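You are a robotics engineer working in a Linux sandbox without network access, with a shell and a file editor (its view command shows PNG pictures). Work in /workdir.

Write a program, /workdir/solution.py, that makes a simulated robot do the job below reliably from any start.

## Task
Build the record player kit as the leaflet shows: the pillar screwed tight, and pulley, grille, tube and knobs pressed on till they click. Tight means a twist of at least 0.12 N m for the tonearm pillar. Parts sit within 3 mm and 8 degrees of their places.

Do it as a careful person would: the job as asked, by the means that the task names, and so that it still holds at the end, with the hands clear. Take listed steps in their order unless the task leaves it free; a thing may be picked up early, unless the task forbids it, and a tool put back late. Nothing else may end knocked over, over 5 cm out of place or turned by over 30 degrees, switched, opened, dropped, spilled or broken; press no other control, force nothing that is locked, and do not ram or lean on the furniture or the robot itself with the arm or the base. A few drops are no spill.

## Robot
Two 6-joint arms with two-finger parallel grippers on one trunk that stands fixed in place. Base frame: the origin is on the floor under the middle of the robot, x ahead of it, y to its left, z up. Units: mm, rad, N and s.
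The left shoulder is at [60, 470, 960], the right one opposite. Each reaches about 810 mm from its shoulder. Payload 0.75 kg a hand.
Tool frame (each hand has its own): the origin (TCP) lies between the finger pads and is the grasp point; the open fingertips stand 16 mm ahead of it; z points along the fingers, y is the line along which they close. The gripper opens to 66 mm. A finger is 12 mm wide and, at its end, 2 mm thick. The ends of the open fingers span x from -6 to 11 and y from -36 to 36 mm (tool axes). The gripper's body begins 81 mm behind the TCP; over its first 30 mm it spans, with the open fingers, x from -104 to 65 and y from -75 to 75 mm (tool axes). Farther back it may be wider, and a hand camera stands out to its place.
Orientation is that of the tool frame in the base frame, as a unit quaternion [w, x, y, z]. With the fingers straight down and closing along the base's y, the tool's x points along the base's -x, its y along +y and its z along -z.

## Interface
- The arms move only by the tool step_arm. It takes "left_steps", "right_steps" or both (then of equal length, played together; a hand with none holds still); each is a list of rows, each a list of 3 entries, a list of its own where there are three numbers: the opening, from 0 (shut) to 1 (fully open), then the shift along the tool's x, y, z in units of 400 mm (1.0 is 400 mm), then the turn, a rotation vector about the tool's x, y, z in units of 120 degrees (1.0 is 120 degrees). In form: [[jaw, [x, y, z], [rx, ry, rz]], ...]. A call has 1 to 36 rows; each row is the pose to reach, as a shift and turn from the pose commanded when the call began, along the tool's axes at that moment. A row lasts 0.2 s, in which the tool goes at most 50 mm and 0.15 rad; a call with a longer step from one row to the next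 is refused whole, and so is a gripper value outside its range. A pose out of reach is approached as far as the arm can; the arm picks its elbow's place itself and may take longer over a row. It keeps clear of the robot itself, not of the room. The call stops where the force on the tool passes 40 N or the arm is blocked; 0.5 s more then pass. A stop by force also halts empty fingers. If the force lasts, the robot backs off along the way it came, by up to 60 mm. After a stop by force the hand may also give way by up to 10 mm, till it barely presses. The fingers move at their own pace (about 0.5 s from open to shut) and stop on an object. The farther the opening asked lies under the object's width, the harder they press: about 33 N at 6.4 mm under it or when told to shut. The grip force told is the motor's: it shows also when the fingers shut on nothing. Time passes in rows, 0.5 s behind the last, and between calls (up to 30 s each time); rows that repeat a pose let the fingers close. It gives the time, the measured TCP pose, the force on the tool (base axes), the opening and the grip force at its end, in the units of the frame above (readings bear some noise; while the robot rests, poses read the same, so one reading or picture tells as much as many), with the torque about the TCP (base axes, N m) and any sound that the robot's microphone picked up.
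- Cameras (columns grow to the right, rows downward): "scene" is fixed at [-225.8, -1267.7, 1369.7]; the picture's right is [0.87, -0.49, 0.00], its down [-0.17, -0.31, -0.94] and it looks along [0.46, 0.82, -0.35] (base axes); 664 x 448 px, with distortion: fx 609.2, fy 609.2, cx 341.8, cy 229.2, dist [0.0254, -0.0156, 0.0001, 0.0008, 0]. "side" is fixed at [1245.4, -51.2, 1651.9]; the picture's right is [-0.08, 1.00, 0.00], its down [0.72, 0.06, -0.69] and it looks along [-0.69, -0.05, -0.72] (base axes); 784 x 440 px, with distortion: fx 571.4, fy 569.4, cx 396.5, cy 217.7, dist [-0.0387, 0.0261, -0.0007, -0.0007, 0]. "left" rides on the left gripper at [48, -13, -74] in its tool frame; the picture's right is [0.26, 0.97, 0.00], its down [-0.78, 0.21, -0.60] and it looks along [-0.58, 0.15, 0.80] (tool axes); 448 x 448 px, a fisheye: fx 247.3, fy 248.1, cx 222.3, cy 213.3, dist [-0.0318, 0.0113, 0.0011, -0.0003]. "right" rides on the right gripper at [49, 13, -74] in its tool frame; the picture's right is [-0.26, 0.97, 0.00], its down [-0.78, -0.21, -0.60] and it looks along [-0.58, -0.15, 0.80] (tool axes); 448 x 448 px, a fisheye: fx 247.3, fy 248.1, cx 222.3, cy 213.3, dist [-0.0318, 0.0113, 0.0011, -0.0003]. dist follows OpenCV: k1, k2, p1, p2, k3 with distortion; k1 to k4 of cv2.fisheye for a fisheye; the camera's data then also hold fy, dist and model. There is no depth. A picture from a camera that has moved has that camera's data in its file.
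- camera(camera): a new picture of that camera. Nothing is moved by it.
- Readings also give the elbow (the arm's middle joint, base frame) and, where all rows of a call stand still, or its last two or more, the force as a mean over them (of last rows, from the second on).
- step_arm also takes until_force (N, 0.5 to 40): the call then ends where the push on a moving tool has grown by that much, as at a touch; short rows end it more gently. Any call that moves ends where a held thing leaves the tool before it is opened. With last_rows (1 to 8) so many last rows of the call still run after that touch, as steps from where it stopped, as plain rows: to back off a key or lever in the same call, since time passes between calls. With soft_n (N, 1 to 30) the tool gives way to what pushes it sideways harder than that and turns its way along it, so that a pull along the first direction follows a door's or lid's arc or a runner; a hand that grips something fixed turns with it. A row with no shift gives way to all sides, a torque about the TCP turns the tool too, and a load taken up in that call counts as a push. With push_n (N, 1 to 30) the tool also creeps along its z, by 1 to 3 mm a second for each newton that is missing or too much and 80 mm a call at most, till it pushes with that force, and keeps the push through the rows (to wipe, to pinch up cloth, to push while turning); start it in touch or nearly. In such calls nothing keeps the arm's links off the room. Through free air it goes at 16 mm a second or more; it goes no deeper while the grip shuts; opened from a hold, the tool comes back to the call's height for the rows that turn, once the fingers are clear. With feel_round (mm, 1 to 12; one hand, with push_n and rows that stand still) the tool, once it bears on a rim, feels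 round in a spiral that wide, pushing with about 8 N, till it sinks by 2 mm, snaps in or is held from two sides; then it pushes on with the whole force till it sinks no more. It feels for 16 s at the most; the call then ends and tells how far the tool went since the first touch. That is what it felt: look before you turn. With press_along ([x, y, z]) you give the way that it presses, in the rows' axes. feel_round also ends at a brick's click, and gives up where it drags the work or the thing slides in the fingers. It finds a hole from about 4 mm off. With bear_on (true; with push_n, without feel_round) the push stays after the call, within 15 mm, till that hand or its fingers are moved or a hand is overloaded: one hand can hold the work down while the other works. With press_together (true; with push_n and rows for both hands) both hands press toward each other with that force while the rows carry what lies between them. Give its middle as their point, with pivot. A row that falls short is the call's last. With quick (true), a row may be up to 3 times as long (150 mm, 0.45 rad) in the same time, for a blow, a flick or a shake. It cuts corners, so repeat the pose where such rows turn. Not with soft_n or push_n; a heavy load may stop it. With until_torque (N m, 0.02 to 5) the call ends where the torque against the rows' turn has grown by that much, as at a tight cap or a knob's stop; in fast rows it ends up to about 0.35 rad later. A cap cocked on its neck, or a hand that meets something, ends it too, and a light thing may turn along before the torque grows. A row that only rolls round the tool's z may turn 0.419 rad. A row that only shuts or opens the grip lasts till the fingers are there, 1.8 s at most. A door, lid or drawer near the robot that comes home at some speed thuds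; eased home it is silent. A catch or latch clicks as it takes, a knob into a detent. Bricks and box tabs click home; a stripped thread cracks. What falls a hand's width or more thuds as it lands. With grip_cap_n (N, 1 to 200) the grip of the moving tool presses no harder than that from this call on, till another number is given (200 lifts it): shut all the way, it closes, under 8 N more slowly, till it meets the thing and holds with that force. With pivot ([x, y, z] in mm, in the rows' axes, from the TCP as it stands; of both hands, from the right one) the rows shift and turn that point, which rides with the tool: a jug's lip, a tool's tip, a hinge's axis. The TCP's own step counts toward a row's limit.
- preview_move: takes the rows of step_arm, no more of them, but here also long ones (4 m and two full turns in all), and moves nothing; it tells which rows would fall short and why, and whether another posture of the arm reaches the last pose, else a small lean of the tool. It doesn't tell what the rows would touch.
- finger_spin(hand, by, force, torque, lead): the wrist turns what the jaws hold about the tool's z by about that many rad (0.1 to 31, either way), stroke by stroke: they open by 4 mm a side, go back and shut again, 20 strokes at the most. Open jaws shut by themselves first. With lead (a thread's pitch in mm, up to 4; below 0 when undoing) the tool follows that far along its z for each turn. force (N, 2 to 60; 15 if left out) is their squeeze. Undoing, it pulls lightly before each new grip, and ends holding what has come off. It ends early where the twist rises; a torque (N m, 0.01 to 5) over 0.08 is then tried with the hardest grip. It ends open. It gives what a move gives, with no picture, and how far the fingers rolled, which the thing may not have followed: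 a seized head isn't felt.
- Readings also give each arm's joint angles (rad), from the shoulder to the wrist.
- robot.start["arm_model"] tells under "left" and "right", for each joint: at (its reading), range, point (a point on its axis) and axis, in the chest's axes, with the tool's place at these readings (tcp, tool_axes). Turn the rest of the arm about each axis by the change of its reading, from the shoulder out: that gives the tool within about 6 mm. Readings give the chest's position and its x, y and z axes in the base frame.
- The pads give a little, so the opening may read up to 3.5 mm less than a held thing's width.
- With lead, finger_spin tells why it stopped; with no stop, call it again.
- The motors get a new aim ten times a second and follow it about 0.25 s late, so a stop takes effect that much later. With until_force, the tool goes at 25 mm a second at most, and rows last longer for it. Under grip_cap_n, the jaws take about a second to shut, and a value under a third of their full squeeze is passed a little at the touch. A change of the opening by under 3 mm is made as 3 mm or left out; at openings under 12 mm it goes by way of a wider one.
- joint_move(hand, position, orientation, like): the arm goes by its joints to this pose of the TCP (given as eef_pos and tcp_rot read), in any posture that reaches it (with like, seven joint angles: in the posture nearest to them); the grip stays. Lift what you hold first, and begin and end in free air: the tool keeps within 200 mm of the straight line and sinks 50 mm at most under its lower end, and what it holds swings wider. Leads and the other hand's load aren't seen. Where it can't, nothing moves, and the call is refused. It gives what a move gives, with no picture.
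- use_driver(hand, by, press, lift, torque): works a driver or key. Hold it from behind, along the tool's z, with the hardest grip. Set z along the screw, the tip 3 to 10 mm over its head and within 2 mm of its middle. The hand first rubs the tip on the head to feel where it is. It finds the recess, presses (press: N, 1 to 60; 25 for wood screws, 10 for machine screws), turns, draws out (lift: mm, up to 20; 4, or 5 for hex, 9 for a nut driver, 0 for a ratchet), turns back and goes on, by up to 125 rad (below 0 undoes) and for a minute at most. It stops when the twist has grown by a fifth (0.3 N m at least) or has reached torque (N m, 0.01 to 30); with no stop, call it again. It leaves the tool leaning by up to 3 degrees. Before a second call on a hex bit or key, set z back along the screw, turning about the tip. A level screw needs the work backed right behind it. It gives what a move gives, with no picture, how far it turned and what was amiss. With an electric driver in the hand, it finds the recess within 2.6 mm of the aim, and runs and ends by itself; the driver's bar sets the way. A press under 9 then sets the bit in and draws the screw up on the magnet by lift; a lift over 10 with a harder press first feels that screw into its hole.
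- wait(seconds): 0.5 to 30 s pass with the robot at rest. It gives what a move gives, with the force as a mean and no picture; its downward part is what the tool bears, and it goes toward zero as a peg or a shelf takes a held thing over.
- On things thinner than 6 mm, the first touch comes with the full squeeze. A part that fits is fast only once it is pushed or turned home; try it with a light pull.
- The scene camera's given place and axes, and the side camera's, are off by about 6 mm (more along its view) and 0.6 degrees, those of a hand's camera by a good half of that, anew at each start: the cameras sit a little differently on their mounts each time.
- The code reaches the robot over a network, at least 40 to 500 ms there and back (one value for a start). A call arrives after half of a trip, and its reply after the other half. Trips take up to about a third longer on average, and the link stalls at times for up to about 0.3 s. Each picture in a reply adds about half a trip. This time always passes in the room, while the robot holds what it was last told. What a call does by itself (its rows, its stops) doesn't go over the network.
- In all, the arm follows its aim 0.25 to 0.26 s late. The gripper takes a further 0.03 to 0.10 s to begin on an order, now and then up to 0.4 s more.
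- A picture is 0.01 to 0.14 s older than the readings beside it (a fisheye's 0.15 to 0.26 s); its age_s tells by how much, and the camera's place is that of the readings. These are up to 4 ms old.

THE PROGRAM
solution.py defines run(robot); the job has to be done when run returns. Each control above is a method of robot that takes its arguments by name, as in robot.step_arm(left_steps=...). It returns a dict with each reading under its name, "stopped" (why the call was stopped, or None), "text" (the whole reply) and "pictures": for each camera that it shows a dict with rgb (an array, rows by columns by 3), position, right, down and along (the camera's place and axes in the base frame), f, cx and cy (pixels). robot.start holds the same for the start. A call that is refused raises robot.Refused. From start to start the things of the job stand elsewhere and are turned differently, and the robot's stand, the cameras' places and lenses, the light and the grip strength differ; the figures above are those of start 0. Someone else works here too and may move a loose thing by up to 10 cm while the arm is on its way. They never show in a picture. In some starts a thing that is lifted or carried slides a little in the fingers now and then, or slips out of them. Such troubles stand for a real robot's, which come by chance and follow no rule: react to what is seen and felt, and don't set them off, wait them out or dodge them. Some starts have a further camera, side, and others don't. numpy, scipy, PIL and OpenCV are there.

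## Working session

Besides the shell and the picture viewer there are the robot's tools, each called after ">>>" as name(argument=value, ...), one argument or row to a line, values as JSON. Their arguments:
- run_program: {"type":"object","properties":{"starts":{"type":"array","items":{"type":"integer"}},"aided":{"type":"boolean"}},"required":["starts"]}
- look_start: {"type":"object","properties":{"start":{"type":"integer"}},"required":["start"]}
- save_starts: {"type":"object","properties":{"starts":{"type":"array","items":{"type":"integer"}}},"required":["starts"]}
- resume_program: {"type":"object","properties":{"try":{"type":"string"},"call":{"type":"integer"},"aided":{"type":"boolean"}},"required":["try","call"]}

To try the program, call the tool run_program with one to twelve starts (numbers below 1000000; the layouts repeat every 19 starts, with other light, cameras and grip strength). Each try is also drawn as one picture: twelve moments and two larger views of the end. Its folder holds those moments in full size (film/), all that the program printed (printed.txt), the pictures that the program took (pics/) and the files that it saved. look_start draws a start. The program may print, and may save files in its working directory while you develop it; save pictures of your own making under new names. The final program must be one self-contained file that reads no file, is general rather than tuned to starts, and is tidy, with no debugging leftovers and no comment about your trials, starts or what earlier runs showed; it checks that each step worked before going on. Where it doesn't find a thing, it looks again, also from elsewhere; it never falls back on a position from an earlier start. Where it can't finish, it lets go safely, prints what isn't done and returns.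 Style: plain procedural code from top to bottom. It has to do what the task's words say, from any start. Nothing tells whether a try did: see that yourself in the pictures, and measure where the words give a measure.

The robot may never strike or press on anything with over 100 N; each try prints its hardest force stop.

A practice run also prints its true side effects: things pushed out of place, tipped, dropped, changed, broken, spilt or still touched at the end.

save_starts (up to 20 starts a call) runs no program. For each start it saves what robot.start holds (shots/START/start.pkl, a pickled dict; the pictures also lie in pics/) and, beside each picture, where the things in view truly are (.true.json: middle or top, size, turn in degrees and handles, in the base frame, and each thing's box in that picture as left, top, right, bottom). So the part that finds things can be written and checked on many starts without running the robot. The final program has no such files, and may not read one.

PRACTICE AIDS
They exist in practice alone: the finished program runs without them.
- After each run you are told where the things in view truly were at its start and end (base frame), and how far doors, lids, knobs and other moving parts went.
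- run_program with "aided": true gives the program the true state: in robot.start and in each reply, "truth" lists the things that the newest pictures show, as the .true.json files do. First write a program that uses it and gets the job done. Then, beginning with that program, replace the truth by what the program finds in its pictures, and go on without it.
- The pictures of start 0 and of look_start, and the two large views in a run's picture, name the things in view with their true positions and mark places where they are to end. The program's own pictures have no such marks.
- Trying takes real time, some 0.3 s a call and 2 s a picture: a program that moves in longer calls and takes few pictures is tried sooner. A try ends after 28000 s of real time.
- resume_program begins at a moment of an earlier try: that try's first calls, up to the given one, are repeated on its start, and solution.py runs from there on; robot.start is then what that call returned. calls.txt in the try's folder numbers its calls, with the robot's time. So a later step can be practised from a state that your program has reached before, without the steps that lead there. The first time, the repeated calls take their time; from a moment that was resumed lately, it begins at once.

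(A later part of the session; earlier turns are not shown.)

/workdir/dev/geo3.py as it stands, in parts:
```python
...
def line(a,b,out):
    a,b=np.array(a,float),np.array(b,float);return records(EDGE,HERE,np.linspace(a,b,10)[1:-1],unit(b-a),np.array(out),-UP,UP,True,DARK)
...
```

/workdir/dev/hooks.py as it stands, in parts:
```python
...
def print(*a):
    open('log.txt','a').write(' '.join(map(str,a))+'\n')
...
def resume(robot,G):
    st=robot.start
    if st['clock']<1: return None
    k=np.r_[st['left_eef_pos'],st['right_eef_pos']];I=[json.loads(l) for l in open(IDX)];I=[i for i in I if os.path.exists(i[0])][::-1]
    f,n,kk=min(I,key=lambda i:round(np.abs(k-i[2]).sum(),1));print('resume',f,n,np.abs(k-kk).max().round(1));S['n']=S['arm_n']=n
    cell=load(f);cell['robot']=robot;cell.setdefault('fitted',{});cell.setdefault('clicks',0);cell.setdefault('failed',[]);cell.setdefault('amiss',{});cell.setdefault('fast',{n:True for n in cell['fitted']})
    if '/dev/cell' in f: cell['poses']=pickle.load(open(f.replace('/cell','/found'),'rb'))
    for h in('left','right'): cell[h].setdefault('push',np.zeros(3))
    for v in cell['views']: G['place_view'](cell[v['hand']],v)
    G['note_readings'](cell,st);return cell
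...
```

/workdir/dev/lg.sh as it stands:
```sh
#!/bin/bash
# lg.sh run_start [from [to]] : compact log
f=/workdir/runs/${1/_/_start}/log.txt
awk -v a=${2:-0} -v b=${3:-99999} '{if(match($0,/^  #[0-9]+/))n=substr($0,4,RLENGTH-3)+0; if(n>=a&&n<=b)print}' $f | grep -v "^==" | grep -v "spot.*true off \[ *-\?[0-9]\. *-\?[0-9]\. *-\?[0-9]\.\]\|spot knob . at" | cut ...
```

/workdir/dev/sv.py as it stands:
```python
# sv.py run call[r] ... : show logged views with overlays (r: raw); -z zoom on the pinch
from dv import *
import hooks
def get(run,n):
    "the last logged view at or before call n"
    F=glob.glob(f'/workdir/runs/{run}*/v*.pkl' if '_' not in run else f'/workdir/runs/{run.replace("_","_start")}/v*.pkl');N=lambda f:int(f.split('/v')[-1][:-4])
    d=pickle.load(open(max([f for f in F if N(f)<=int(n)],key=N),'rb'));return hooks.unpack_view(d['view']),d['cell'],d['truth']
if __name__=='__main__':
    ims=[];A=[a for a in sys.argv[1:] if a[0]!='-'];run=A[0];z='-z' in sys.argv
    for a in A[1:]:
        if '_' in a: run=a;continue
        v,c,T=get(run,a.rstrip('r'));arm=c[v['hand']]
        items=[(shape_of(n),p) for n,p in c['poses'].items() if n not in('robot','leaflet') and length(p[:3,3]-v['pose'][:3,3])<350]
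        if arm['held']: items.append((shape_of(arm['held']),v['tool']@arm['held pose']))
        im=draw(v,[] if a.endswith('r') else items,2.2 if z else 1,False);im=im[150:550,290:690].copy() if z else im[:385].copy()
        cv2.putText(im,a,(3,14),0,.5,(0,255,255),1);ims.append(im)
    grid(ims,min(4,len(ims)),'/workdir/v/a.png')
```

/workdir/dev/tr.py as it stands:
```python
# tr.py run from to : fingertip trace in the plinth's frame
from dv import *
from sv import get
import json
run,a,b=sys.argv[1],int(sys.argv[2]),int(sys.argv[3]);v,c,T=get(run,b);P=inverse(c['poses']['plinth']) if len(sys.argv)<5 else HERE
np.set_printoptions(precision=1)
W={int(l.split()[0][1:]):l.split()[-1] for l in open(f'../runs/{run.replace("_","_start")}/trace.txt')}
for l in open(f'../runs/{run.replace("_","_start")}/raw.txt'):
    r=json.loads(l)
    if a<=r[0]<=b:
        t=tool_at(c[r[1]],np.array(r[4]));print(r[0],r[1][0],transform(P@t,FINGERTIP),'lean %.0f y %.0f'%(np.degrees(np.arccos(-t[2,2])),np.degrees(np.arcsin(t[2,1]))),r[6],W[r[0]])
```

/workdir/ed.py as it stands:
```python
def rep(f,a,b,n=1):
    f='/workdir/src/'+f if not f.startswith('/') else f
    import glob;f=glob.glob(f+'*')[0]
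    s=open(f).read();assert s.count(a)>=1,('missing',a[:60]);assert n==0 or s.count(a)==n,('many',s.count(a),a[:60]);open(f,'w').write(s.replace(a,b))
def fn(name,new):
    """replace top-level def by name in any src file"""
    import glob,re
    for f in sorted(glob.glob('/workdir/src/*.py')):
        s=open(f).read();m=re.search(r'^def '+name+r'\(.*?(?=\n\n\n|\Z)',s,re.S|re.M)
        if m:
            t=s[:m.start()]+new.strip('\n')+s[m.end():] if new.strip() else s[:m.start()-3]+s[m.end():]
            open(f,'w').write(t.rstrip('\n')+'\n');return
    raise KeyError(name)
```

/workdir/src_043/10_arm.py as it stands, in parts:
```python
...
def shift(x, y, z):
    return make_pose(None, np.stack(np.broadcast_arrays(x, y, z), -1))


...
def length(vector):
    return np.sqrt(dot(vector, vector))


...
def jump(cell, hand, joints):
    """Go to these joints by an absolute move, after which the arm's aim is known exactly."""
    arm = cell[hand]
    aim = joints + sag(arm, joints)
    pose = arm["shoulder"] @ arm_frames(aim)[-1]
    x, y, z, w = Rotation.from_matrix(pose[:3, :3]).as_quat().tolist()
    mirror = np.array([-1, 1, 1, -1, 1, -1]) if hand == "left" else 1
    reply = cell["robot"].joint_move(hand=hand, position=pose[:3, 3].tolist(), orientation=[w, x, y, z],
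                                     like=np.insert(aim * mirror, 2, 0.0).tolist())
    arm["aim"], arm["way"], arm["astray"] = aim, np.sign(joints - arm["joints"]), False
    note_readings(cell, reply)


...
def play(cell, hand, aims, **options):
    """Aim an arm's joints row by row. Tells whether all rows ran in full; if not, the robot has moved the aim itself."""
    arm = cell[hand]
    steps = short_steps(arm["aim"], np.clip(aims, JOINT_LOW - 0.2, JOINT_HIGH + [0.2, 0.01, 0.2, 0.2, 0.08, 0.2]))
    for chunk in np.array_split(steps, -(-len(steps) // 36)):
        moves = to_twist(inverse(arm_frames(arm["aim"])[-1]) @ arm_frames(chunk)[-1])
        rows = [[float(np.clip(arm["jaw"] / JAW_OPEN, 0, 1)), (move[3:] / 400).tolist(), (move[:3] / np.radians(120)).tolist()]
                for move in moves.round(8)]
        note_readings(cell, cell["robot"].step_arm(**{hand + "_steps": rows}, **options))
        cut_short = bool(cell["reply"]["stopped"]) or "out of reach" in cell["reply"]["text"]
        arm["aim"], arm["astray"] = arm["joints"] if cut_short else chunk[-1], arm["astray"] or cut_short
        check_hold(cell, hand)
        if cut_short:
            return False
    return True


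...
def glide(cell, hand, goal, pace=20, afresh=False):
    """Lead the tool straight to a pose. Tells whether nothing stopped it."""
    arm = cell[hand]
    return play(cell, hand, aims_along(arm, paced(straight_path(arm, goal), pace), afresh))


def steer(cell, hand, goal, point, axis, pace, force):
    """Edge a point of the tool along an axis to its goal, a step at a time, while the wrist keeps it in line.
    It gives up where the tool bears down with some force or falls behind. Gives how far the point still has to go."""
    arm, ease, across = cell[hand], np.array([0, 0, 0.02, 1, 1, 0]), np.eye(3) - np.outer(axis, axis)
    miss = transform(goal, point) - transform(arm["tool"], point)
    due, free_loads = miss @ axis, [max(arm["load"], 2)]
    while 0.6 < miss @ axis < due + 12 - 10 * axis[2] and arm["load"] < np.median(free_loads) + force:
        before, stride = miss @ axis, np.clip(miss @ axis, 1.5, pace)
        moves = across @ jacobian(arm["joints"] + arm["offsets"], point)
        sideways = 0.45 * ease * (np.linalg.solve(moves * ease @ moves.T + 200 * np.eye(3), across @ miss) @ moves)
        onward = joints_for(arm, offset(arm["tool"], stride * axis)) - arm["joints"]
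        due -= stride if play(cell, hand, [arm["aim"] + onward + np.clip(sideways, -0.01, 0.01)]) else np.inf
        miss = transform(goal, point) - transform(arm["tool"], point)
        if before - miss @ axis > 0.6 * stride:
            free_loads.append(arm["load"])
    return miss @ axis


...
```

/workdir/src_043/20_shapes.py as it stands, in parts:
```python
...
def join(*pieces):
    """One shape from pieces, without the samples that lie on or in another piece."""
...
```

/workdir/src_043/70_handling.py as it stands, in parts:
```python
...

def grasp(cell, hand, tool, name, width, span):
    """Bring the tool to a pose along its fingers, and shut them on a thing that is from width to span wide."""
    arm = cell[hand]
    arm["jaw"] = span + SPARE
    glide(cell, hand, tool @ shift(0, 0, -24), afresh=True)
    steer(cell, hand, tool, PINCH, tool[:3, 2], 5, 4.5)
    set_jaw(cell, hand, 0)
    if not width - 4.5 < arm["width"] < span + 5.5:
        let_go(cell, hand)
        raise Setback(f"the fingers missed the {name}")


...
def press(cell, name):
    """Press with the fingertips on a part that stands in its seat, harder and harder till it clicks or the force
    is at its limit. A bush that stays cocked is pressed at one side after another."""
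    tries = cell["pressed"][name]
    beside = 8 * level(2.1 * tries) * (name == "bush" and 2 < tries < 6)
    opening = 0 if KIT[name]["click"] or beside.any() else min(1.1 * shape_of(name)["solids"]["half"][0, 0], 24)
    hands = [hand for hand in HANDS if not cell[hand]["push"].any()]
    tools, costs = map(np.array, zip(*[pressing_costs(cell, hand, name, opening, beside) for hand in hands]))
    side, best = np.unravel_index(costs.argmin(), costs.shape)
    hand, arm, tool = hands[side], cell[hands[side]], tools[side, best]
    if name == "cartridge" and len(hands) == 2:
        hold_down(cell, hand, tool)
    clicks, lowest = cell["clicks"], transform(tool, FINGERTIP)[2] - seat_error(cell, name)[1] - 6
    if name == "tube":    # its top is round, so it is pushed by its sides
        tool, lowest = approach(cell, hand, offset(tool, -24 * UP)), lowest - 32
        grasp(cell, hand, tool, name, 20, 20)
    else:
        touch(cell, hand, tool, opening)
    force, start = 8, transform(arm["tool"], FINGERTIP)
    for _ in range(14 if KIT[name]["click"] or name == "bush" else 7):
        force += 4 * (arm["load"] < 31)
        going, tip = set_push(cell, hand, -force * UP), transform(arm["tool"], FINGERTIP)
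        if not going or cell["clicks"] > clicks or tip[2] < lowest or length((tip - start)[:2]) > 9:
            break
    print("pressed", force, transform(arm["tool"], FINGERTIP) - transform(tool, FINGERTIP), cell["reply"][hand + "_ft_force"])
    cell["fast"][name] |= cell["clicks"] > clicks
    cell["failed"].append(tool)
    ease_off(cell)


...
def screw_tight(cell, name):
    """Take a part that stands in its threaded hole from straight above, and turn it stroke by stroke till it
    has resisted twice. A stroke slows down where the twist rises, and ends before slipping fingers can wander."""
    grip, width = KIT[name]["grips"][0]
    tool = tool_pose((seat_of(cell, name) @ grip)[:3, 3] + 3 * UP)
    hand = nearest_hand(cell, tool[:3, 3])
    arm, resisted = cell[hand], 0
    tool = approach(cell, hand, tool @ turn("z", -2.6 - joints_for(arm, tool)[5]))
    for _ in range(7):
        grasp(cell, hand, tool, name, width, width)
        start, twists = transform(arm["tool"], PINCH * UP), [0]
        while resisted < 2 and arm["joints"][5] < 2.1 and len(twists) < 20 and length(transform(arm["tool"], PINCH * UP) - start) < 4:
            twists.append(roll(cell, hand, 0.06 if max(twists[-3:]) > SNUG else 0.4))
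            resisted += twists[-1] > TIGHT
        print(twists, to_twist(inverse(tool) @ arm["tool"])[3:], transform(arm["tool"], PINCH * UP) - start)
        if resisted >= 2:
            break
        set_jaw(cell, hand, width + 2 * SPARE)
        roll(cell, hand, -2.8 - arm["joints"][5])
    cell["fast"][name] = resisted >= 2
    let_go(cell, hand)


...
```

View /workdir/v/a.png

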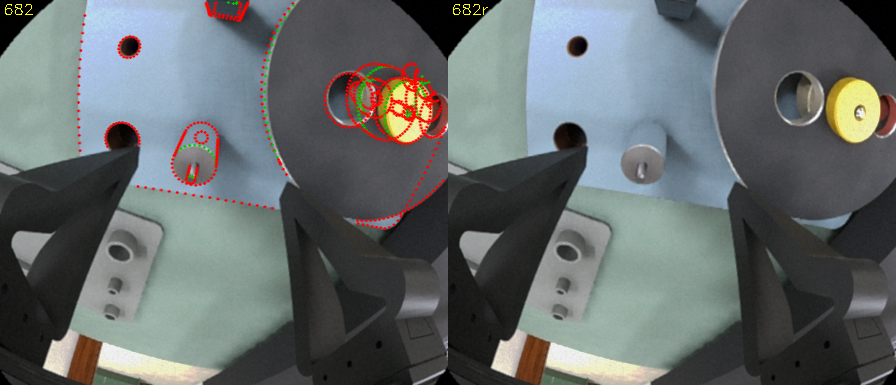

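```bash
cd /workdir/dev && cat > t14.py <<'E'
import glob,re,numpy as np
np.set_printoptions(precision=0,suppress=True,linewidth=220)
for d in sorted(glob.glob('../runs/039_*')+glob.glob('../runs/043_*')):
    R={'l':[],'r':[]}
    for l in open(d+'/trace.txt'):
        m=re.match(r'#(\d+) (\w) n(\d+) daim \[(.*?)\] dq \[(.*?)\] lead \[(.*?)\]',l)
        if m and int(m[3])>=7: R[m[2]].append([np.array(m[i].split(),float) for i in(5,6)])
    o=[]
    for h in 'lr':
        a=np.array(R[h]);dq,le=a[:,0],a[:,1]
        p=np.array([np.median(le[dq[:,j]>60,j]) for j in range(6)]);n=np.array([np.median(le[dq[:,j]<-60,j]) for j in range(6)])
        f,b=(p-n)/2,(p+n)/2
        res=np.array([np.percentile(np.abs(le[:,j]-b[j]-f[j]*np.sign(dq[:,j]))[np.abs(dq[:,j])>60],75) for j in range(6)])
        o.append('%s f%s b%s r%s'%(h,f,b,res))
    print(d[-4:],re.sub(r'\. *',' ',' '.join(o)))
E
python3 t14.py
```

```text
1918 l f[ 6 13 8 2 2 4 ] b[-0 3 1 -0 1 -2 ] r[2 4 6 4 4 4 ] r f[ 5 13 7 2 -1 6 ] b[-0 1 4 1 -0 1 ] r[2 4 7 5 7 6 ]
5700 l f[ 5 12 8 3 2 5 ] b[ 0 3 1 -0 -0 0 ] r[2 6 5 3 4 5 ] r f[ 4 13 7 2 1 7 ] b[-0 3 3 1 0 -1 ] r[ 2 6 10 3 6 6 ]
5701 l f[ 4 11 5 2 -1 5 ] b[-0 2 3 -0 1 -1 ] r[ 3 10 9 4 6 6 ] r f[ 4 11 7 3 -0 8 ] b[ 0 3 3 -0 -1 -0 ] r[2 8 6 3 5 7 ]
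5702 l f[ 5 12 6 1 1 6 ] b[ 1 1 4 0 1 -2 ] r[ 5 12 9 3 6 6 ] r f[ 4 12 7 2 1 4 ] b[-0 4 1 -0 1 0 ] r[ 3 12 7 4 6 5 ]
5703 l f[ 5 13 8 3 1 6 ] b[-0 2 4 -0 -3 -1 ] r[3 6 6 3 6 5 ] r f[ 6 13 7 2 2 6 ] b[-0 3 2 -0 0 -0 ] r[2 4 5 2 5 6 ]
5704 l f[ 4 12 6 2 1 6 ] b[ 0 2 2 -1 0 0 ] r[ 3 12 9 4 7 6 ] r f[ 5 12 9 2 2 5 ] b[ 0 2 4 -0 -2 -0 ] r[2 5 7 3 4 5 ]
5705 l f[ 6 12 8 3 2 5 ] b[-1 2 3 0 -1 -1 ] r[4 7 8 4 5 6 ] r f[ 5 13 7 2 1 5 ] b[-0 0 3 1 -0 -0 ] r[2 5 6 3 5 5 ]
5706 l f[ 5 12 6 2 1 6 ] b[ 1 1 3 -1 -1 -1 ] r[3 7 6 4 5 4 ] r f[ 5 11 7 1 2 6 ] b[-0 3 2 1 0 -1 ] r[2 6 7 3 5 4 ]
5707 l f[ 4 12 9 2 2 5 ] b[ 1 4 -1 0 1 -2 ] r[ 7 10 9 5 6 6 ] r f[ 3 7 8 2 -0 5 ] b[-0 8 1 -1 -1 0 ] r[ 3 12 8 4 6 7 ]
5709 l f[ 5 12 9 2 2 6 ] b[ 0 3 1 0 -0 -1 ] r[2 5 5 4 5 5 ] r f[ 5 12 7 3 1 5 ] b[-1 1 4 -1 -1 2 ] r[2 7 8 4 6 5 ]
5713 l f[ 6 13 9 2 2 7 ] b[1 1 0 0 1 0 ] r[3 6 7 4 6 7 ] r f[ 5 11 8 2 1 6 ] b[ 0 3 3 1 -2 1 ] r[ 3 14 8 5 6 6 ]
5716 l f[ 4 11 7 1 1 5 ] b[-0 2 2 -0 -0 1 ] r[3 6 6 5 5 5 ] r f[ 4 7 6 2 -0 5 ] b[-0 7 3 1 -0 -0 ] r[ 4 12 6 2 6 6 ]
5708 l f[ 5 11 6 2 1 6 ] b[-1 1 5 -1 -0 -2 ] r[ 4 11 10 4 5 7 ] r f[ 6 10 5 2 0 5 ] b[-0 5 2 0 -0 0 ] r[ 2 14 6 3 5 5 ]
5710 l f[ 6 12 9 2 1 5 ] b[14 3 -5 1 4 -1 ] r[3 5 7 3 6 5 ] r f[ 6 11 8 2 1 6 ] b[-1 2 2 1 -0 0 ] r[2 4 4 3 4 4 ]
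5711 l f[ 5 11 8 2 0 8 ] b[ 0 1 3 -0 -2 1 ] r[3 7 6 3 5 5 ] r f[ 4 2 6 2 -0 5 ] b[-0 12 3 0 -0 0 ] r[2 8 5 4 5 5 ]
5712 l f[ 7 11 6 4 0 7 ] b[-0 -1 5 -1 -3 1 ] r[ 5 12 14 4 6 6 ] r f[6 7 6 2 0 4 ] b[ 0 8 1 -0 -0 -0 ] r[ 2 12 5 3 5 5 ]
5714 l f[ 6 13 8 3 2 5 ] b[ 0 3 0 -0 0 1 ] r[2 7 8 4 6 6 ] r f[ 5 10 7 2 0 5 ] b[-1 1 3 1 1 -1 ] r[ 4 18 12 4 8 6 ]
5715 l f[ 5 11 7 4 3 6 ] b[-1 1 7 1 -4 -0 ] r[ 8 12 17 6 9 10 ] r f[ 6 10 6 2 0 6 ] b[-0 6 2 0 -0 -0 ] r[ 2 15 10 4 7 6 ]
5717 l f[ 6 11 8 2 1 5 ] b[ 1 2 3 -0 -2 -1 ] r[3 7 6 3 5 5 ] r f[ 6 11 7 1 -0 5 ] b[-0 3 2 -0 -2 -0 ] r[ 2 12 6 3 5 5 ]
5718 l f[ 6 14 8 2 1 6 ] b[ 0 4 1 -1 1 0 ] r[2 6 7 4 5 4 ] r f[ 5 13 9 3 1 5 ] b[ 0 1 3 0 -0 -2 ] r[2 4 8 4 5 6 ]
```

```bash
cd /workdir && grep " l n" runs/043_start5710/trace.txt | awk '{n=substr($3,2)+0; if(n>=7)print}' | sed 's/daim.*dq/dq/; s/ F .*//; s/  */ /g; s/\.[0-9]\?//g' | sed -n '18,60p' | cut -c1-100 | paste - - ; cat src/50_moving.py | sed -n 1,110p
```

```text
#140 l n11 dq [ 156 -755 1234 770 -1082 222] lead [12 -7 9 9 -9 -1]	#143 l n13 dq [ 1002 -166 -570 -1477 864 1981 ] lead [ 8 -3 -10 -2 5 6]
#193 l n9 dq [-469 613 -148 -26 -575 152] lead [-1 14 -8 1 -1 6]	#204 l n22 dq [ -927 686 -1378 -32 671 246 ] lead [ 2 22 -5 -1 10 6]
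#227 l n7 dq [ 187 -25 -34 -373 10 714] lead [ 7 -9 0 -1 4 3]	#230 l n12 dq [ -218 -258 524 601 -424 -1618] lead [ -7 -13 8 3 1 -6]
#236 l n21 dq [ 1672 187 246 -1142 398 3165] lead [-2 19 -7 -1 -2 -4]	#248 l n26 dq [ -790 -471 974 -321 -581 -2836] lead [-2 10 3 4 -0 -3]
#259 l n14 dq [ 540 -703 -239 1228 390 510] lead [ 5 9 -5 0 -1 3]	#448 l n11 dq [-681 675 -304 3 -343 23] lead [ 2 18 -14 5 2 7]
#458 l n7 dq [ 0 -103 -23 -4 124 3] lead [ 4 -9 -10 -0 3 6]	#459 l n17 dq [ -703 487 -1004 -31 468 607] lead [ 5 16 0 2 -0 9 ]
#484 l n7 dq [ 229 18 -50 -521 -57 387] lead [ 9 22 -7 -3 4 9]	#488 l n10 dq [ -164 -415 751 487 -694 -1003] lead [ 1 15 7 6 4 -4]
#492 l n18 dq [ -231 145 -319 424 646 -2382] lead [ 0 14 -0 4 -2 -1]	#495 l n21 dq [ 946 199 -223 -399 2 3464] lead [ 10 28 -30 1 19 9]
#505 l n9 dq [ 0 -91 -54 -0 167 1] lead [ 3 -19 -29 -0 9 5]	#508 l n12 dq [-494 -88 92 -11 14 -989] lead [ 2 -21 -6 3 5 0]
#511 l n9 dq [-299 207 -425 6 188 -287] lead [ 8 10 -8 2 2 -1]	#534 l n20 dq [ 53 -83 120 -111 -352 2367] lead [13 25 -9 -2 12 11]
#538 l n12 dq [-348 85 -46 865 506 163] lead [ 4 12 21 3 -11 2]	#541 l n15 dq [ 322 -689 1177 -735 -1162 -956] lead [ 16 -11 12 -2 -4 2]
#544 l n24 dq [ 1288 -516 149 -55 804 -1505] lead [11 0 -2 -1 6 -4]	#680 l n16 dq [-1099 1005 -1016 -4 2 -2677] lead [ 12 21 -25 -1 14 -6]
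#690 l n9 dq [-213 -38 181 568 -121 389] lead [ 10 -10 -2 -0 5 12]	#693 l n16 dq [ 3 -242 523 303 -664 1502] lead [ 22 -8 -3 -10 8 23]
#696 l n19 dq [ 380 96 -315 -1409 563 3113] lead [ 21 21 -20 3 10 2]	#700 l n38 dq [ -178 190 -341 531 157 -5000] lead [ 11 21 -18 1 9 -8]
#714 l n12 dq [-395 10 94 860 -46 561] lead [ 11 21 -16 1 13 13]	#717 l n20 dq [ 69 -383 694 36 -1008 2108 ] lead [23 17 -0 2 7 6]
#720 l n27 dq [ 121 333 -691 -611 864 -2652] lead [ 22 23 -21 1 9 -12]	#731 l n8 dq [-169 -68 125 377 82 470] lead [ 9 -9 -3 4 8 11]
#734 l n17 dq [ 58 -272 561 192 -832 1729] lead [ 24 -12 6 -0 -1 12 ]	#737 l n18 dq [ 283 550 -1021 -1110 1020 2422] lead [ 21 33 -43 -1 20 -7]
#740 l n24 dq [ 917 -1182 1347 536 -307 -1938] lead [ 19 -10 9 -2 0 -5]	#849 l n15 dq [ -809 1179 -1249 -798 369 -1227 ] lead [ 9 25 -34 -5 10 -23]
#911 l n11 dq [-457 -382 566 915 -399 -817] lead [11 19 -1 3 5 -0]	#914 l n14 dq [ 14 -167 347 202 -557 1310] lead [ 21 -11 6 6 2 -1]
#921 l n21 dq [ -109 402 -682 248 991 -2513] lead [ 10 21 -20 3 11 -3]	#924 l n13 dq [ 504 -135 312 -970 -270 -140] lead [21 19 -3 -0 5 -7]
#927 l n8 dq [-172 -220 339 631 -420 39 ] lead [ 9 -9 1 6 3 1]	#930 l n7 dq [-196 18 -29 327 94 208] lead [ 9 12 -9 4 1 0]
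#933 l n14 dq [1379 -613 351 -357 296 2368] lead [16 -5 3 0 5 -1]	


# ---------------------------------------------------------------- moving and looking

OVERHEAD = TABLE + 105    # no loose thing stands as high as this


def clearance(solids, tools, points, enough):
    """How near the points of each tool pose come to the solids, up to a distance that is enough."""
    cloud = transform(tools, points).reshape(-1, 3)
    least = np.full(len(cloud), float(enough))
    extents = dot(np.abs(solids["frame"][:, :3, :3]), solids["half"][:, None]) + enough
    lows, highs = solids["frame"][:, :3, 3] - extents, solids["frame"][:, :3, 3] + extents
    x, y, z = cloud.T.copy()
    for index in np.flatnonzero(np.all((lows < cloud.max(0, initial=-1e9)) & (highs > cloud.min(0, initial=1e9)), 1)):
        low, high = lows[index], highs[index]
        close = np.flatnonzero((z < high[2]) & (x > low[0]) & (x < high[0]) & (y > low[1]) & (y < high[1]))
        least[close] = np.minimum(least[close], gaps(solids[index:index + 1], cloud[close])[0])
    return least.reshape(len(tools), len(points)).min(1)


def carried_points(arm):
    """Points of the hand and of the part in it."""
    held = [transform(arm["held pose"], shape_of(arm["held"])["hull"][::skip] * [share, share, 1])
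            for skip, share in ((1, 1), (3, 0.7), (4, 0.4), (9, 0.15)) if arm["held"]]
    return np.vstack([hand_points(max(arm["jaw"], arm["width"])), *held])


def swing(cell, hand, joints):
    """Go through free air to these joints, in an arch that is high enough."""
    arm = cell[hand]
    share = np.linspace(0, 1, 41)[:, None]
    rise = np.clip(np.sin(np.pi * share) * 1.4, 0, 1)
    onward = (1 - np.cos(np.pi * np.clip(1.3 * share - 0.15, 0, 1))) / 2
    points, solids = carried_points(arm), obstacles(cell)
    for lift in (0, 0.05, 0.1, 0.16, 0.24, 0.35):
        path = arm["joints"] + onward * (joints - arm["joints"]) + rise * lift * np.array([0, -1, 0, 0, 0.6, 0])
        tools = tool_at(arm, path)
        room = np.minimum(clearance(solids, tools, points, 30), transform(tools, points)[..., 2].min(1) - TABLE - 30)
        if np.all(room >= np.minimum(np.where(share[:, 0] < 0.5, room[0], room[-1]) - 2 + 25 * rise[:, 0] ** 2, 25)):
            break
    play(cell, hand, aims_along(arm, paced(path, 30 if arm["held"] else 45), afresh=True))
    if arm["astray"]:
        jump(cell, hand, joints)


def park(cell, hand):
    if not cell[hand]["parked"]:
        swing(cell, hand, park_joints(cell[hand]))
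    cell[hand]["parked"] = True


def travel(cell, hand, joints):
    """Go to these joints, with the other arm out of the way."""
    park(cell, OTHER[hand])
    cell[hand]["parked"] = False
    swing(cell, hand, joints)


def hold_still(cell, hand, rows, **options):
    play(cell, hand, [cell[hand]["aim"]] * rows, **options)


def look(cell, hand):
    """A new view from a hand's camera, taken once the arm is at rest."""
    arm = cell[hand]
    for _ in range(4):
        before = arm["read"]
        hold_still(cell, hand, 1)
        if length(arm["read"][:3, 3] - before[:3, 3]) < 1:
            break
    return make_view(arm, cell["robot"].camera(camera=hand)["pictures"][hand])


def viewpoints(cell, hand, places, distances):
    """Joints from which the camera may look at some places, the lines of sight, and which of these are free."""
    arm, count = cell[hand], 2500
    draw = cell["dice"].uniform
    tools = tool_pose(np.zeros(3), draw(-np.pi, np.pi, count), draw(0, 0.85, count), draw(-np.pi, np.pi, count))
    target = arm["mount"][:3, 3] + draw(*distances, (count, 1)) * [-0.25, 0, 0.97]
    tools[:, :3, 3] = cell["dice"].choice(places, count) - dot(tools[:, :3, :3], target[:, None])
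    joints, points = joints_for(arm, tools), hand_points(JAW_OPEN)
    good = within_limits(joints) & (joints[:, 2] > 0.5) & (transform(tools, points)[..., 2].min(1) > OVERHEAD)
    good[good] = clearance(obstacles(cell), tools[good], points, 30) > 25
    cameras = tools[good] @ arm["mount"]
    pixels = lens(arm["open view"], transform(inverse(cameras), places))
    return joints[good], cameras[:, None, :3, 3] - places, sample(cv2.erode(arm["open view"]["free"], np.ones((41, 41)), borderValue=0), pixels)


def visit(cell, hand, stations):
    """Look from each of these sets of joints, the nearest first, with the fingers open."""
    arm, stations = cell[hand], list(stations)
    arm["jaw"] = JAW_OPEN
    while stations:
        travel(cell, hand, stations.pop(np.argmin([length((joints - arm["joints"]) * [2, 2, 1, 1, 1, 1]) for joints in stations])))
        yield look(cell, hand)


def look_over(cell, hand, places, count, sides=ring_round(2 * UP, 1)):
    """Views that together show these places closely and from these sides."""
    joints, sights, free = viewpoints(cell, hand, places, (150, 300))
    solids, centre = obstacles(cell), places.mean(0, keepdims=True)
    screened = hidden(solids[gaps(solids, centre)[:, 0] > 2], centre + sights.mean(1), centre.repeat(len(joints), 0))
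    worth = np.maximum(unit(sights) @ unit(sides).T, 0) ** 8 * (free * (200 / length(sights)) ** 2 / (1 + screened[:, None]))[..., None]
    chosen = []
    for _ in range(min(count, len(joints))):
        way = length(joints[:, None] - np.vstack([cell[hand]["joints"], joints[chosen]])).min(1)
        gain = (np.sqrt(worth + worth[chosen].sum(0)) - np.sqrt(worth[chosen].sum(0))).sum((1, 2))
        chosen.append((gain / (10 + way)).argmax())
    return list(visit(cell, hand, joints[chosen]))
```

```bash
cd /workdir && python3 - <<'E'
from ed import *
rep('10','''    arm["aim"], arm["way"], arm["astray"] = aim, np.sign(joints - arm["joints"]), False
''','''    arm["aim"], arm["way"], arm["drift"] = aim, np.sign(joints - arm["joints"]), 0
''')
rep('10','''    """Aim an arm's joints row by row. Tells whether all rows ran in full; if not, the robot has moved the aim itself."""''',
'''    """Aim an arm's joints row by row. Tells whether all rows ran in full. The true aim drifts a little
    from the reckoned one with each call, and by an unknown way when a call is cut short."""''')
rep('10','''        arm["aim"], arm["astray"] = arm["joints"] if cut_short else chunk[-1], arm["astray"] or cut_short
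''','''        arm["aim"], arm["drift"] = (arm["joints"], np.inf) if cut_short else (chunk[-1], arm["drift"] + 1)
''')
rep('50','''    if arm["astray"]:
        jump(cell, hand, joints)''','''    if arm["drift"] > 6:
        jump(cell, hand, joints)''')
rep('70','''    if arm["astray"]:
        jump(cell, hand, arm["joints"])''','''    if np.isinf(arm["drift"]):
        jump(cell, hand, arm["joints"])''')
rep('10','''    """Edge a point of the tool along an axis to its goal, a step at a time, while the wrist keeps it in line.''','''    """Edge a point of the tool along an axis to its goal, a step at a time, once the wrist has brought it in line.''')
rep('10','''    due, free_loads = miss @ axis, [max(arm["load"], 2)]
''','''    due, free_loads, lining_up = miss @ axis, [max(arm["load"], 2)], 6
''')
rep('10','''        before, stride = miss @ axis, np.clip(miss @ axis, 1.5, pace)
''','''        lining_up = (lining_up - 1) * (length(across @ miss) > 3)
        before, stride = miss @ axis, np.clip(miss @ axis, 1.5, pace) * (lining_up <= 0)
''')
rep('70','''def grasp(cell, hand, tool, name, width, span):''','''def grasp(cell, hand, tool, name, width, span, run_up=24):''')
rep('70','''    glide(cell, hand, tool @ shift(0, 0, -24), afresh=True)''','''    glide(cell, hand, tool @ shift(0, 0, -run_up), afresh=True)''')
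rep('70','''        grasp(cell, hand, tool, name, 20, 20)''','''        grasp(cell, hand, tool, name, 20, 20, 30)''')
rep('70','''        grasp(cell, hand, tool, name, width, width)
        start''','''        grasp(cell, hand, tool, name, width, width, 32)
        start''')
E
grep -n astray src/*.py dev/hooks.py; sed -i "s/for h in('left','right'): cell\[h\].setdefault('push',np.zeros(3))/for h in('left','right'): cell[h].setdefault('drift',9)/" dev/hooks.py; dev/lg.sh 043_5715 765 1010; echo ....; dev/lg.sh 043_5715 1690 1900
```

```text
#771 inspect pillar 0.12 at [55.1 62.5 22.6] err [0.5 -0.6 1.5] TRUE [54.9 62 24 ] tilt 0; 
#771 pick tonearm right w22/22 pitch 8 lean 8 cost 0.7 at [547 -197 763] t0 off [-0 2 1] t0; #782 grasp seen 0.41 miss [-0.7 -0.4 0.4] width 20.7; #783 put seat lean 8; #784 heard: thud | row 7 (right hand): the held thing left the tool; 
Setback: the tonearm is not held as it should be; 
#789 locate_plinth [289.2 -6.3] yaw -91.4; 
#798 pick tonearm right w22/22 pitch 15 lean 17 cost 0.7 at [510 -77 747] t2 off [-1 2 -1] t2; #809 grasp seen 0.39 miss [-0.5 0.8 0.4] width 20.5; #810 put seat lean 15; #813 held 0.36 moved [-2.4 1.2 -0.4] w 20.5 tilt 2/4; #817 held 0.37 moved [-0.4 0.2 -0.4] w 20.5 tilt 1/2; entry [-0.5 -0.3 -5.1] [0.2, 0.2, 1.7]; left [0.1 0.9 -0.8] [-0.8, -2.0, 12.2]; 
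#842 inspect tonearm 0.41 at [54.9 9.1 51 ] err [0.1 -0 0.5] TRUE [54.9 9 52 ] tilt 0; 
#842 pick counterweight right w24/24 pitch 52 lean 53 cost 2.1 at [629 -145 749] t0 off [-1 2 -0] t90; #853 grasp seen 0.49 miss [-0.2 1.1 1.1] width 22.5; #854 put seat lean 38; #855 heard: thud | row 6 (right hand): the held thing left the tool; 
Setback: the counterweight is not held as it should be; #860 track_plinth NONE; 
#863 locate_plinth [289 -6.3] yaw -91.5; 
#872 pick counterweight right w24/24 pitch 45 lean 44 cost 3.9 at [621 -213 755] t2 off [-0 2 -0] t90; #883 grasp seen 0.25 miss [0.7 -0.6 0.9] width 22.5; #884 put seat lean 45; #887 held 0.36 moved [0.4 -0.7 0.7] w 22.5 tilt 90/76; #891 held 0.37 moved [0.3 0 0.1] w 22.5 tilt 90/76; entry [-6 -0.4 -0.5] [3.1, 5.3, -2.9]; left [-0.4 -1.3 -0.2] [3.2, 6.5, -2.8]; 
#918 inspect counterweight 0.50 at [55.4 89.4 50.8] err [0.1 0.2 0.5] TRUE [56.5 89 52 ] tilt 82; 
#918 pick cartridge right w18/18 pitch 7 lean 7 cost 0.6 at [555 -268 758] t0 off [-0 2 0] t0; #928 grasp seen 0.49 miss [0.2 0.5 1.2] width 16.8; #929 put seat lean 7; #944 held 0.44 moved [0.3 -0.3 -0 ] w 16.8 tilt 0/2; #948 held 0.39 moved [0.3 -0.3 0.5] w 16.8 tilt 0/2; entry [0 0.9 -5.6] [2.1, 2.9, 5.0]; left [0.4 2.6 1.8] [0.2, -0.1, 12.6]; pressed 36 [-0.1 -7 -0.7] [1.1, 2.9, 33.0]; 
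#996 inspect cartridge 0.56 at [59.1 -73.4 51.6] err [5.5 0 1.3] TRUE [59.3 -74 53 ] tilt 0; pressed 36 [0.3 1.6 -0.2] [1.0, 0.4, 30.8]; 
....
#1699 the right went: [-31.9, 13.8, 5.1]: SANK; felt [-33.8 10.8 6.1] [1.1, 1.2, -1.2]; #1704 held 0.28 moved [0.2 -0 0.1] w 22.5 tilt 89/54; entry [-6.2 -0.7 0.8] [4.9, 6.8, -0.5]; left [-0 0 1.1] [5.1, 6.3, -1.9]; #1733 track_plinth NONE; 
#1733 inspect counterweight NOT SEEN TRUE [51.6 97.9 13 ] tilt 53; 
#1742 inspect counterweight NOT SEEN TRUE [51.6 97.9 13 ] tilt 53; 
#1759 pick counterweight right w24/24 pitch 90 lean 0 cost 0.2 at [385 -63 792] t90 off [-1 2 1] t53; #1769 grasp seen 0.35 miss [0.3 -0.8 0.8] width 22.5; #1770 put seat lean 1; #1773 track_plinth NONE; 
Setback: the plinth is not where it was; #1777 held 0.42 moved [2.6 0.2 -0.6] w 22.5 tilt 87/54; #1786 put_aside ok; 
#1788 locate_plinth [288.5 -6.7] yaw -91.8; 
#1797 pick counterweight right w24/24 pitch 83 lean 7 cost 0.7 at [296 -265 752] t90 off [0 1 0] t49; #1807 grasp seen 0.24 miss [-0.1 0.5 0.1] width 23.0; #1808 put seat lean 8; #1811 held 0.38 moved [2.3 0.1 -0.1] w 23.0 tilt 93/48; #1815 held 0.30 moved [0.1 0.1 -0.1] w 23.0 tilt 91/48; entry [-5.3 -0.2 0.3] [6.2, 6.7, -1.4]; left [0.2 1.1 0.4] [5.3, 5.4, -2.0]; 
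#1841 inspect counterweight NOT SEEN TRUE [20.5 129.8 -31 ] tilt 90; 
#1850 inspect counterweight NOT SEEN TRUE [20.5 129.8 -31 ] tilt 90; 
#1867 pick counterweight right w24/24 pitch 52 lean 54 cost 2.8 at [418 -33 749] t2 off [-1 2 -0] t90; #1878 grasp seen 0.13 miss [0.4 -1.1 0.2] width 22.5; #1879 put seat lean 37; #1882 track_plinth NONE; 
Setback: the plinth is not where it was; #1885 held 0.40 moved [1.9 -3 4.2] w 22.5 tilt 92/60; #1895 put_aside ok; Not done: counterweight, cartridge; 
```

```bash
cd /workdir && dev/lg.sh 043_5715 1011 1075;echo ...; dev/lg.sh 043_5715 1480 1692; cd dev; python3 tr.py 043_5715 949 990 | cut -c1-70 | paste - - ; rm -f ../v/a.png; OMP_NUM_THREADS=1 python3 sv.py 043_5715 948 996 1046 1704
```

```text
#1043 inspect cartridge 0.40 at [57.3 -73.5 51.8] err [3.7 0.2 1.4] TRUE [55.3 -74 53 ] tilt 0; pressed 36 [0.5 -0.2 -0.3] [0.8, 0.8, 29.6]; 
...
#1488 ; felt [0.6 -1.1 3.5] [-0.1, 0.5, 0.3]; #1493 held 0.14 moved [0.2 -0.1 0.1] w 21.6 tilt 1/None; entry [0.2 0.4 -2.3] [-0.6, 0.2, 7.6]; #1501 the right went: [1.1, -1.4, -9.6]: SANK; felt [1.2 -1.4 -11.8] [-0.2, 0.1, 0.5]; left [1.4 -1.2 -0.9] [-1.8, -2.8, 5.6]; 
#1524 inspect knob 2 0.43 at [117.6 -83.4 12.7] err [0.9 1.7 1.4] None; pressed 16 [-8 -14.7 10.8] [1.5, 1.0, -3.6]; 
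#1554 inspect knob 2 0.37 at [118.6 -82.7 12.2] err [2.1 1.2 1.5] None; #1570 heard: snap; pressed 12 [-3.2 -10 6.5] [-0.1, 1.2, -3.0]; 
#1583 inspect knob 2 0.38 at [118.6 -82.3 11.9] err [2.3 0.9 1.1] None; 
#1592 inspect platter 0.50 at [-55.1 0 30.4] err [0.1 0.4 0.1] TRUE [-56 1 32] tilt 0; 
#1601 inspect adapter 0.62 at [-55 -0 40.4] err [0.1 -0.5 1.8] TRUE [-56 0 42] tilt 0; 
#1610 inspect rest 0.40 at [54.9 -28.1 20.1] err [0.1 -0.9 0.4] TRUE [53.5 -28.1 22 ] tilt 2; 
#1619 inspect tonearm 0.33 at [53.5 9.3 52 ] err [1.5 1 1.2] TRUE [52.9 8.9 52 ] tilt 0; 
#1628 inspect counterweight 0.47 at [55.8 92.4 50.9] err [0.6 3.1 0.4] TRUE [56.4 92 52 ] tilt 53; 
#1637 inspect cartridge 0.42 at [51.3 -73.5 52.6] err [0.4 -2 2.6] TRUE [50.3 -74.1 53 ] tilt 0; 
#1637 pick counterweight right w24/24 pitch 90 lean 1 cost 0.2 at [380 -65 831] t91 off [-1 2 1] t53; #1651 grasp seen 0.45 miss [-0.3 -0.5 1.1] width 22.5; #1653 put seat lean 1; #1656 held 0.33 moved [2 -0.7 0.5] w 22.5 tilt 91/52; #1660 held 0.37 moved [-0.1 -0.3 0.4] w 22.5 tilt 89/52; entry [-1.4 -5.5 2.2] [17.3, 3.8, 1.5]; #1674 the right went: [-18.1, 1.4, -5.7]: SANK; felt [-19.3 -3.2 -3.7] [0.2, 1.1, 0.2]; left [6 -6.1 -4.1] [9.9, 8.5, -2.6]; #1683 held 0.28 moved [0.4 0.1 0.2] w 22.5 tilt 89/53; entry [-2.1 -3.4 1 ] [9.9, 3.8, -3.4]; 
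949 r [ 52.5 -74.4  76.8] lean 7 y 0 [0.3, 1.1, 1.3] 16.8	950 r [ 53.5 -76.6  74.2] lean 8 y -0 [-0.1, -1.2, 0.9] 16.8
951 r [ 53.  -76.1  73.7] lean 8 y -0 [0.1, -0.1, 1.5] 16.8	952 r [ 54.1 -74.6  72. ] lean 7 y -0 [0.8, 0.1, 1.5] 16.8
953 r [ 53.9 -74.5  68.8] lean 7 y -1 [0.8, -1.0, 1.2] 16.8	954 r [ 53.8 -74.2  67.8] lean 7 y -1 [1.0, 0.2, 1.6] 16.8
955 r [ 53.4 -73.8  65.9] lean 7 y -1 [1.1, 0.2, 2.0] 16.8	956 r [ 53.5 -75.   64.4] lean 8 y -1 [0.3, 0.8, 2.4] 16.8
957 r [ 52.9 -74.8  63.6] lean 8 y -0 [1.0, -0.1, 3.2] 16.8	958 r [ 52.8 -74.7  62.1] lean 8 y -0 [2.1, 2.9, 5.0] 16.8
959 r [ 52.5 -74.8  61. ] lean 8 y 0 [0.9, 1.1, 5.4] 16.8	960 r [ 51.8 -74.5  60.5] lean 7 y 0 [1.0, -0.7, 9.8] 16.8
961 r [ 51.1 -74.4  58.5] lean 7 y 1 [0.2, -0.1, 12.6] 16.8	962 r [ 50.2 -74.2  58.8] lean 7 y 1 [1.0, 1.4, 0.4] 26.9
963 r [ 53.8 -67.6  96.5] lean 7 y -0 [0.2, 0.9, -2.8] 26.9	964 r [ 53.  -73.1 107.1] lean 7 y -0 [0.5, -0.5, 0.5] 65.8
965 r [ 53.4 -73.4 106.1] lean 7 y -0 [-0.4, -2.8, 1.2] 65.8	966 r [ 53.4 -73.4 106.1] lean 7 y -0 [-0.6, -2.6, 1.8] 65.8
968 r [ 53.4 -73.2 106.1] lean 7 y -0 [0.1, 0.0, 1.3] 9.4	969 r [ 51.1 -74.2  80. ] lean 7 y 0 [-0.1, 1.6, 1.4] 9.4
970 r [ 52.3 -74.   75.8] lean 7 y 1 [-0.9, 0.8, 2.0] 9.4	971 r [ 52.7 -72.7  73.4] lean 7 y -0 [0.1, 1.2, 2.2] 9.4
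972 r [ 52.5 -72.6  69.8] lean 7 y -0 [-1.3, 0.1, 4.4] 9.4	973 r [ 51.4 -72.3  69.8] lean 7 y 0 [-1.2, -0.7, 8.6] 9.4
974 r [ 52.7 -72.6  68.7] lean 7 y 0 [0.3, -0.3, 7.4] 9.4	975 r [ 53.4 -73.1  67.8] lean 7 y 0 [2.0, 1.8, 12.4] 9.4
976 r [ 56.  -73.   64.7] lean 6 y -0 [0.6, 1.5, 13.7] 9.4	977 r [ 57.  -72.6  64.3] lean 6 y -0 [1.5, 1.8, 21.8] 9.4
978 r [ 58.5 -72.7  64.1] lean 5 y -0 [0.4, -0.6, 22.4] 9.4	979 r [ 58.7 -72.8  63.7] lean 5 y -0 [2.8, 4.8, 27.3] 9.4
980 r [ 60.  -73.   62.9] lean 5 y -0 [1.1, 2.9, 33.0] 9.4	981 r [ 59.4 -73.1  63.5] lean 5 y -0 [0.0, 0.1, 3.2] 9.7
982 r [ 59.7 -71.4  63.7] lean 5 y -1 [0.8, -0.6, 2.1] 19.6	983 r [ 62.1 -74.1 109.5] lean 5 y -1 [0.0, -0.7, -2.7] 19.6
984 l [62.8 63.3 66.4] lean 50 y 2 [-6.2, 6.6, 0.5] 0.0	985 l [63.  63.5 66.8] lean 50 y 2 [-0.8, 1.2, 0.7] 9.9
986 l [35.4 87.2 88.4] lean 50 y 2 [0.0, -0.7, -2.5] 9.9	987 r [511.1  74.  205.5] lean 0 y 0 [3.6, -0.3, 1.3] 19.6
988 l [ 24.3 -27.1 109.2] lean 32 y 22 [1.3, -0.3, 1.7] 66.0	989 l [ 24.3 -27.1 109.1] lean 32 y 22 [-0.1, -0.5, 1.5] 66.0
```

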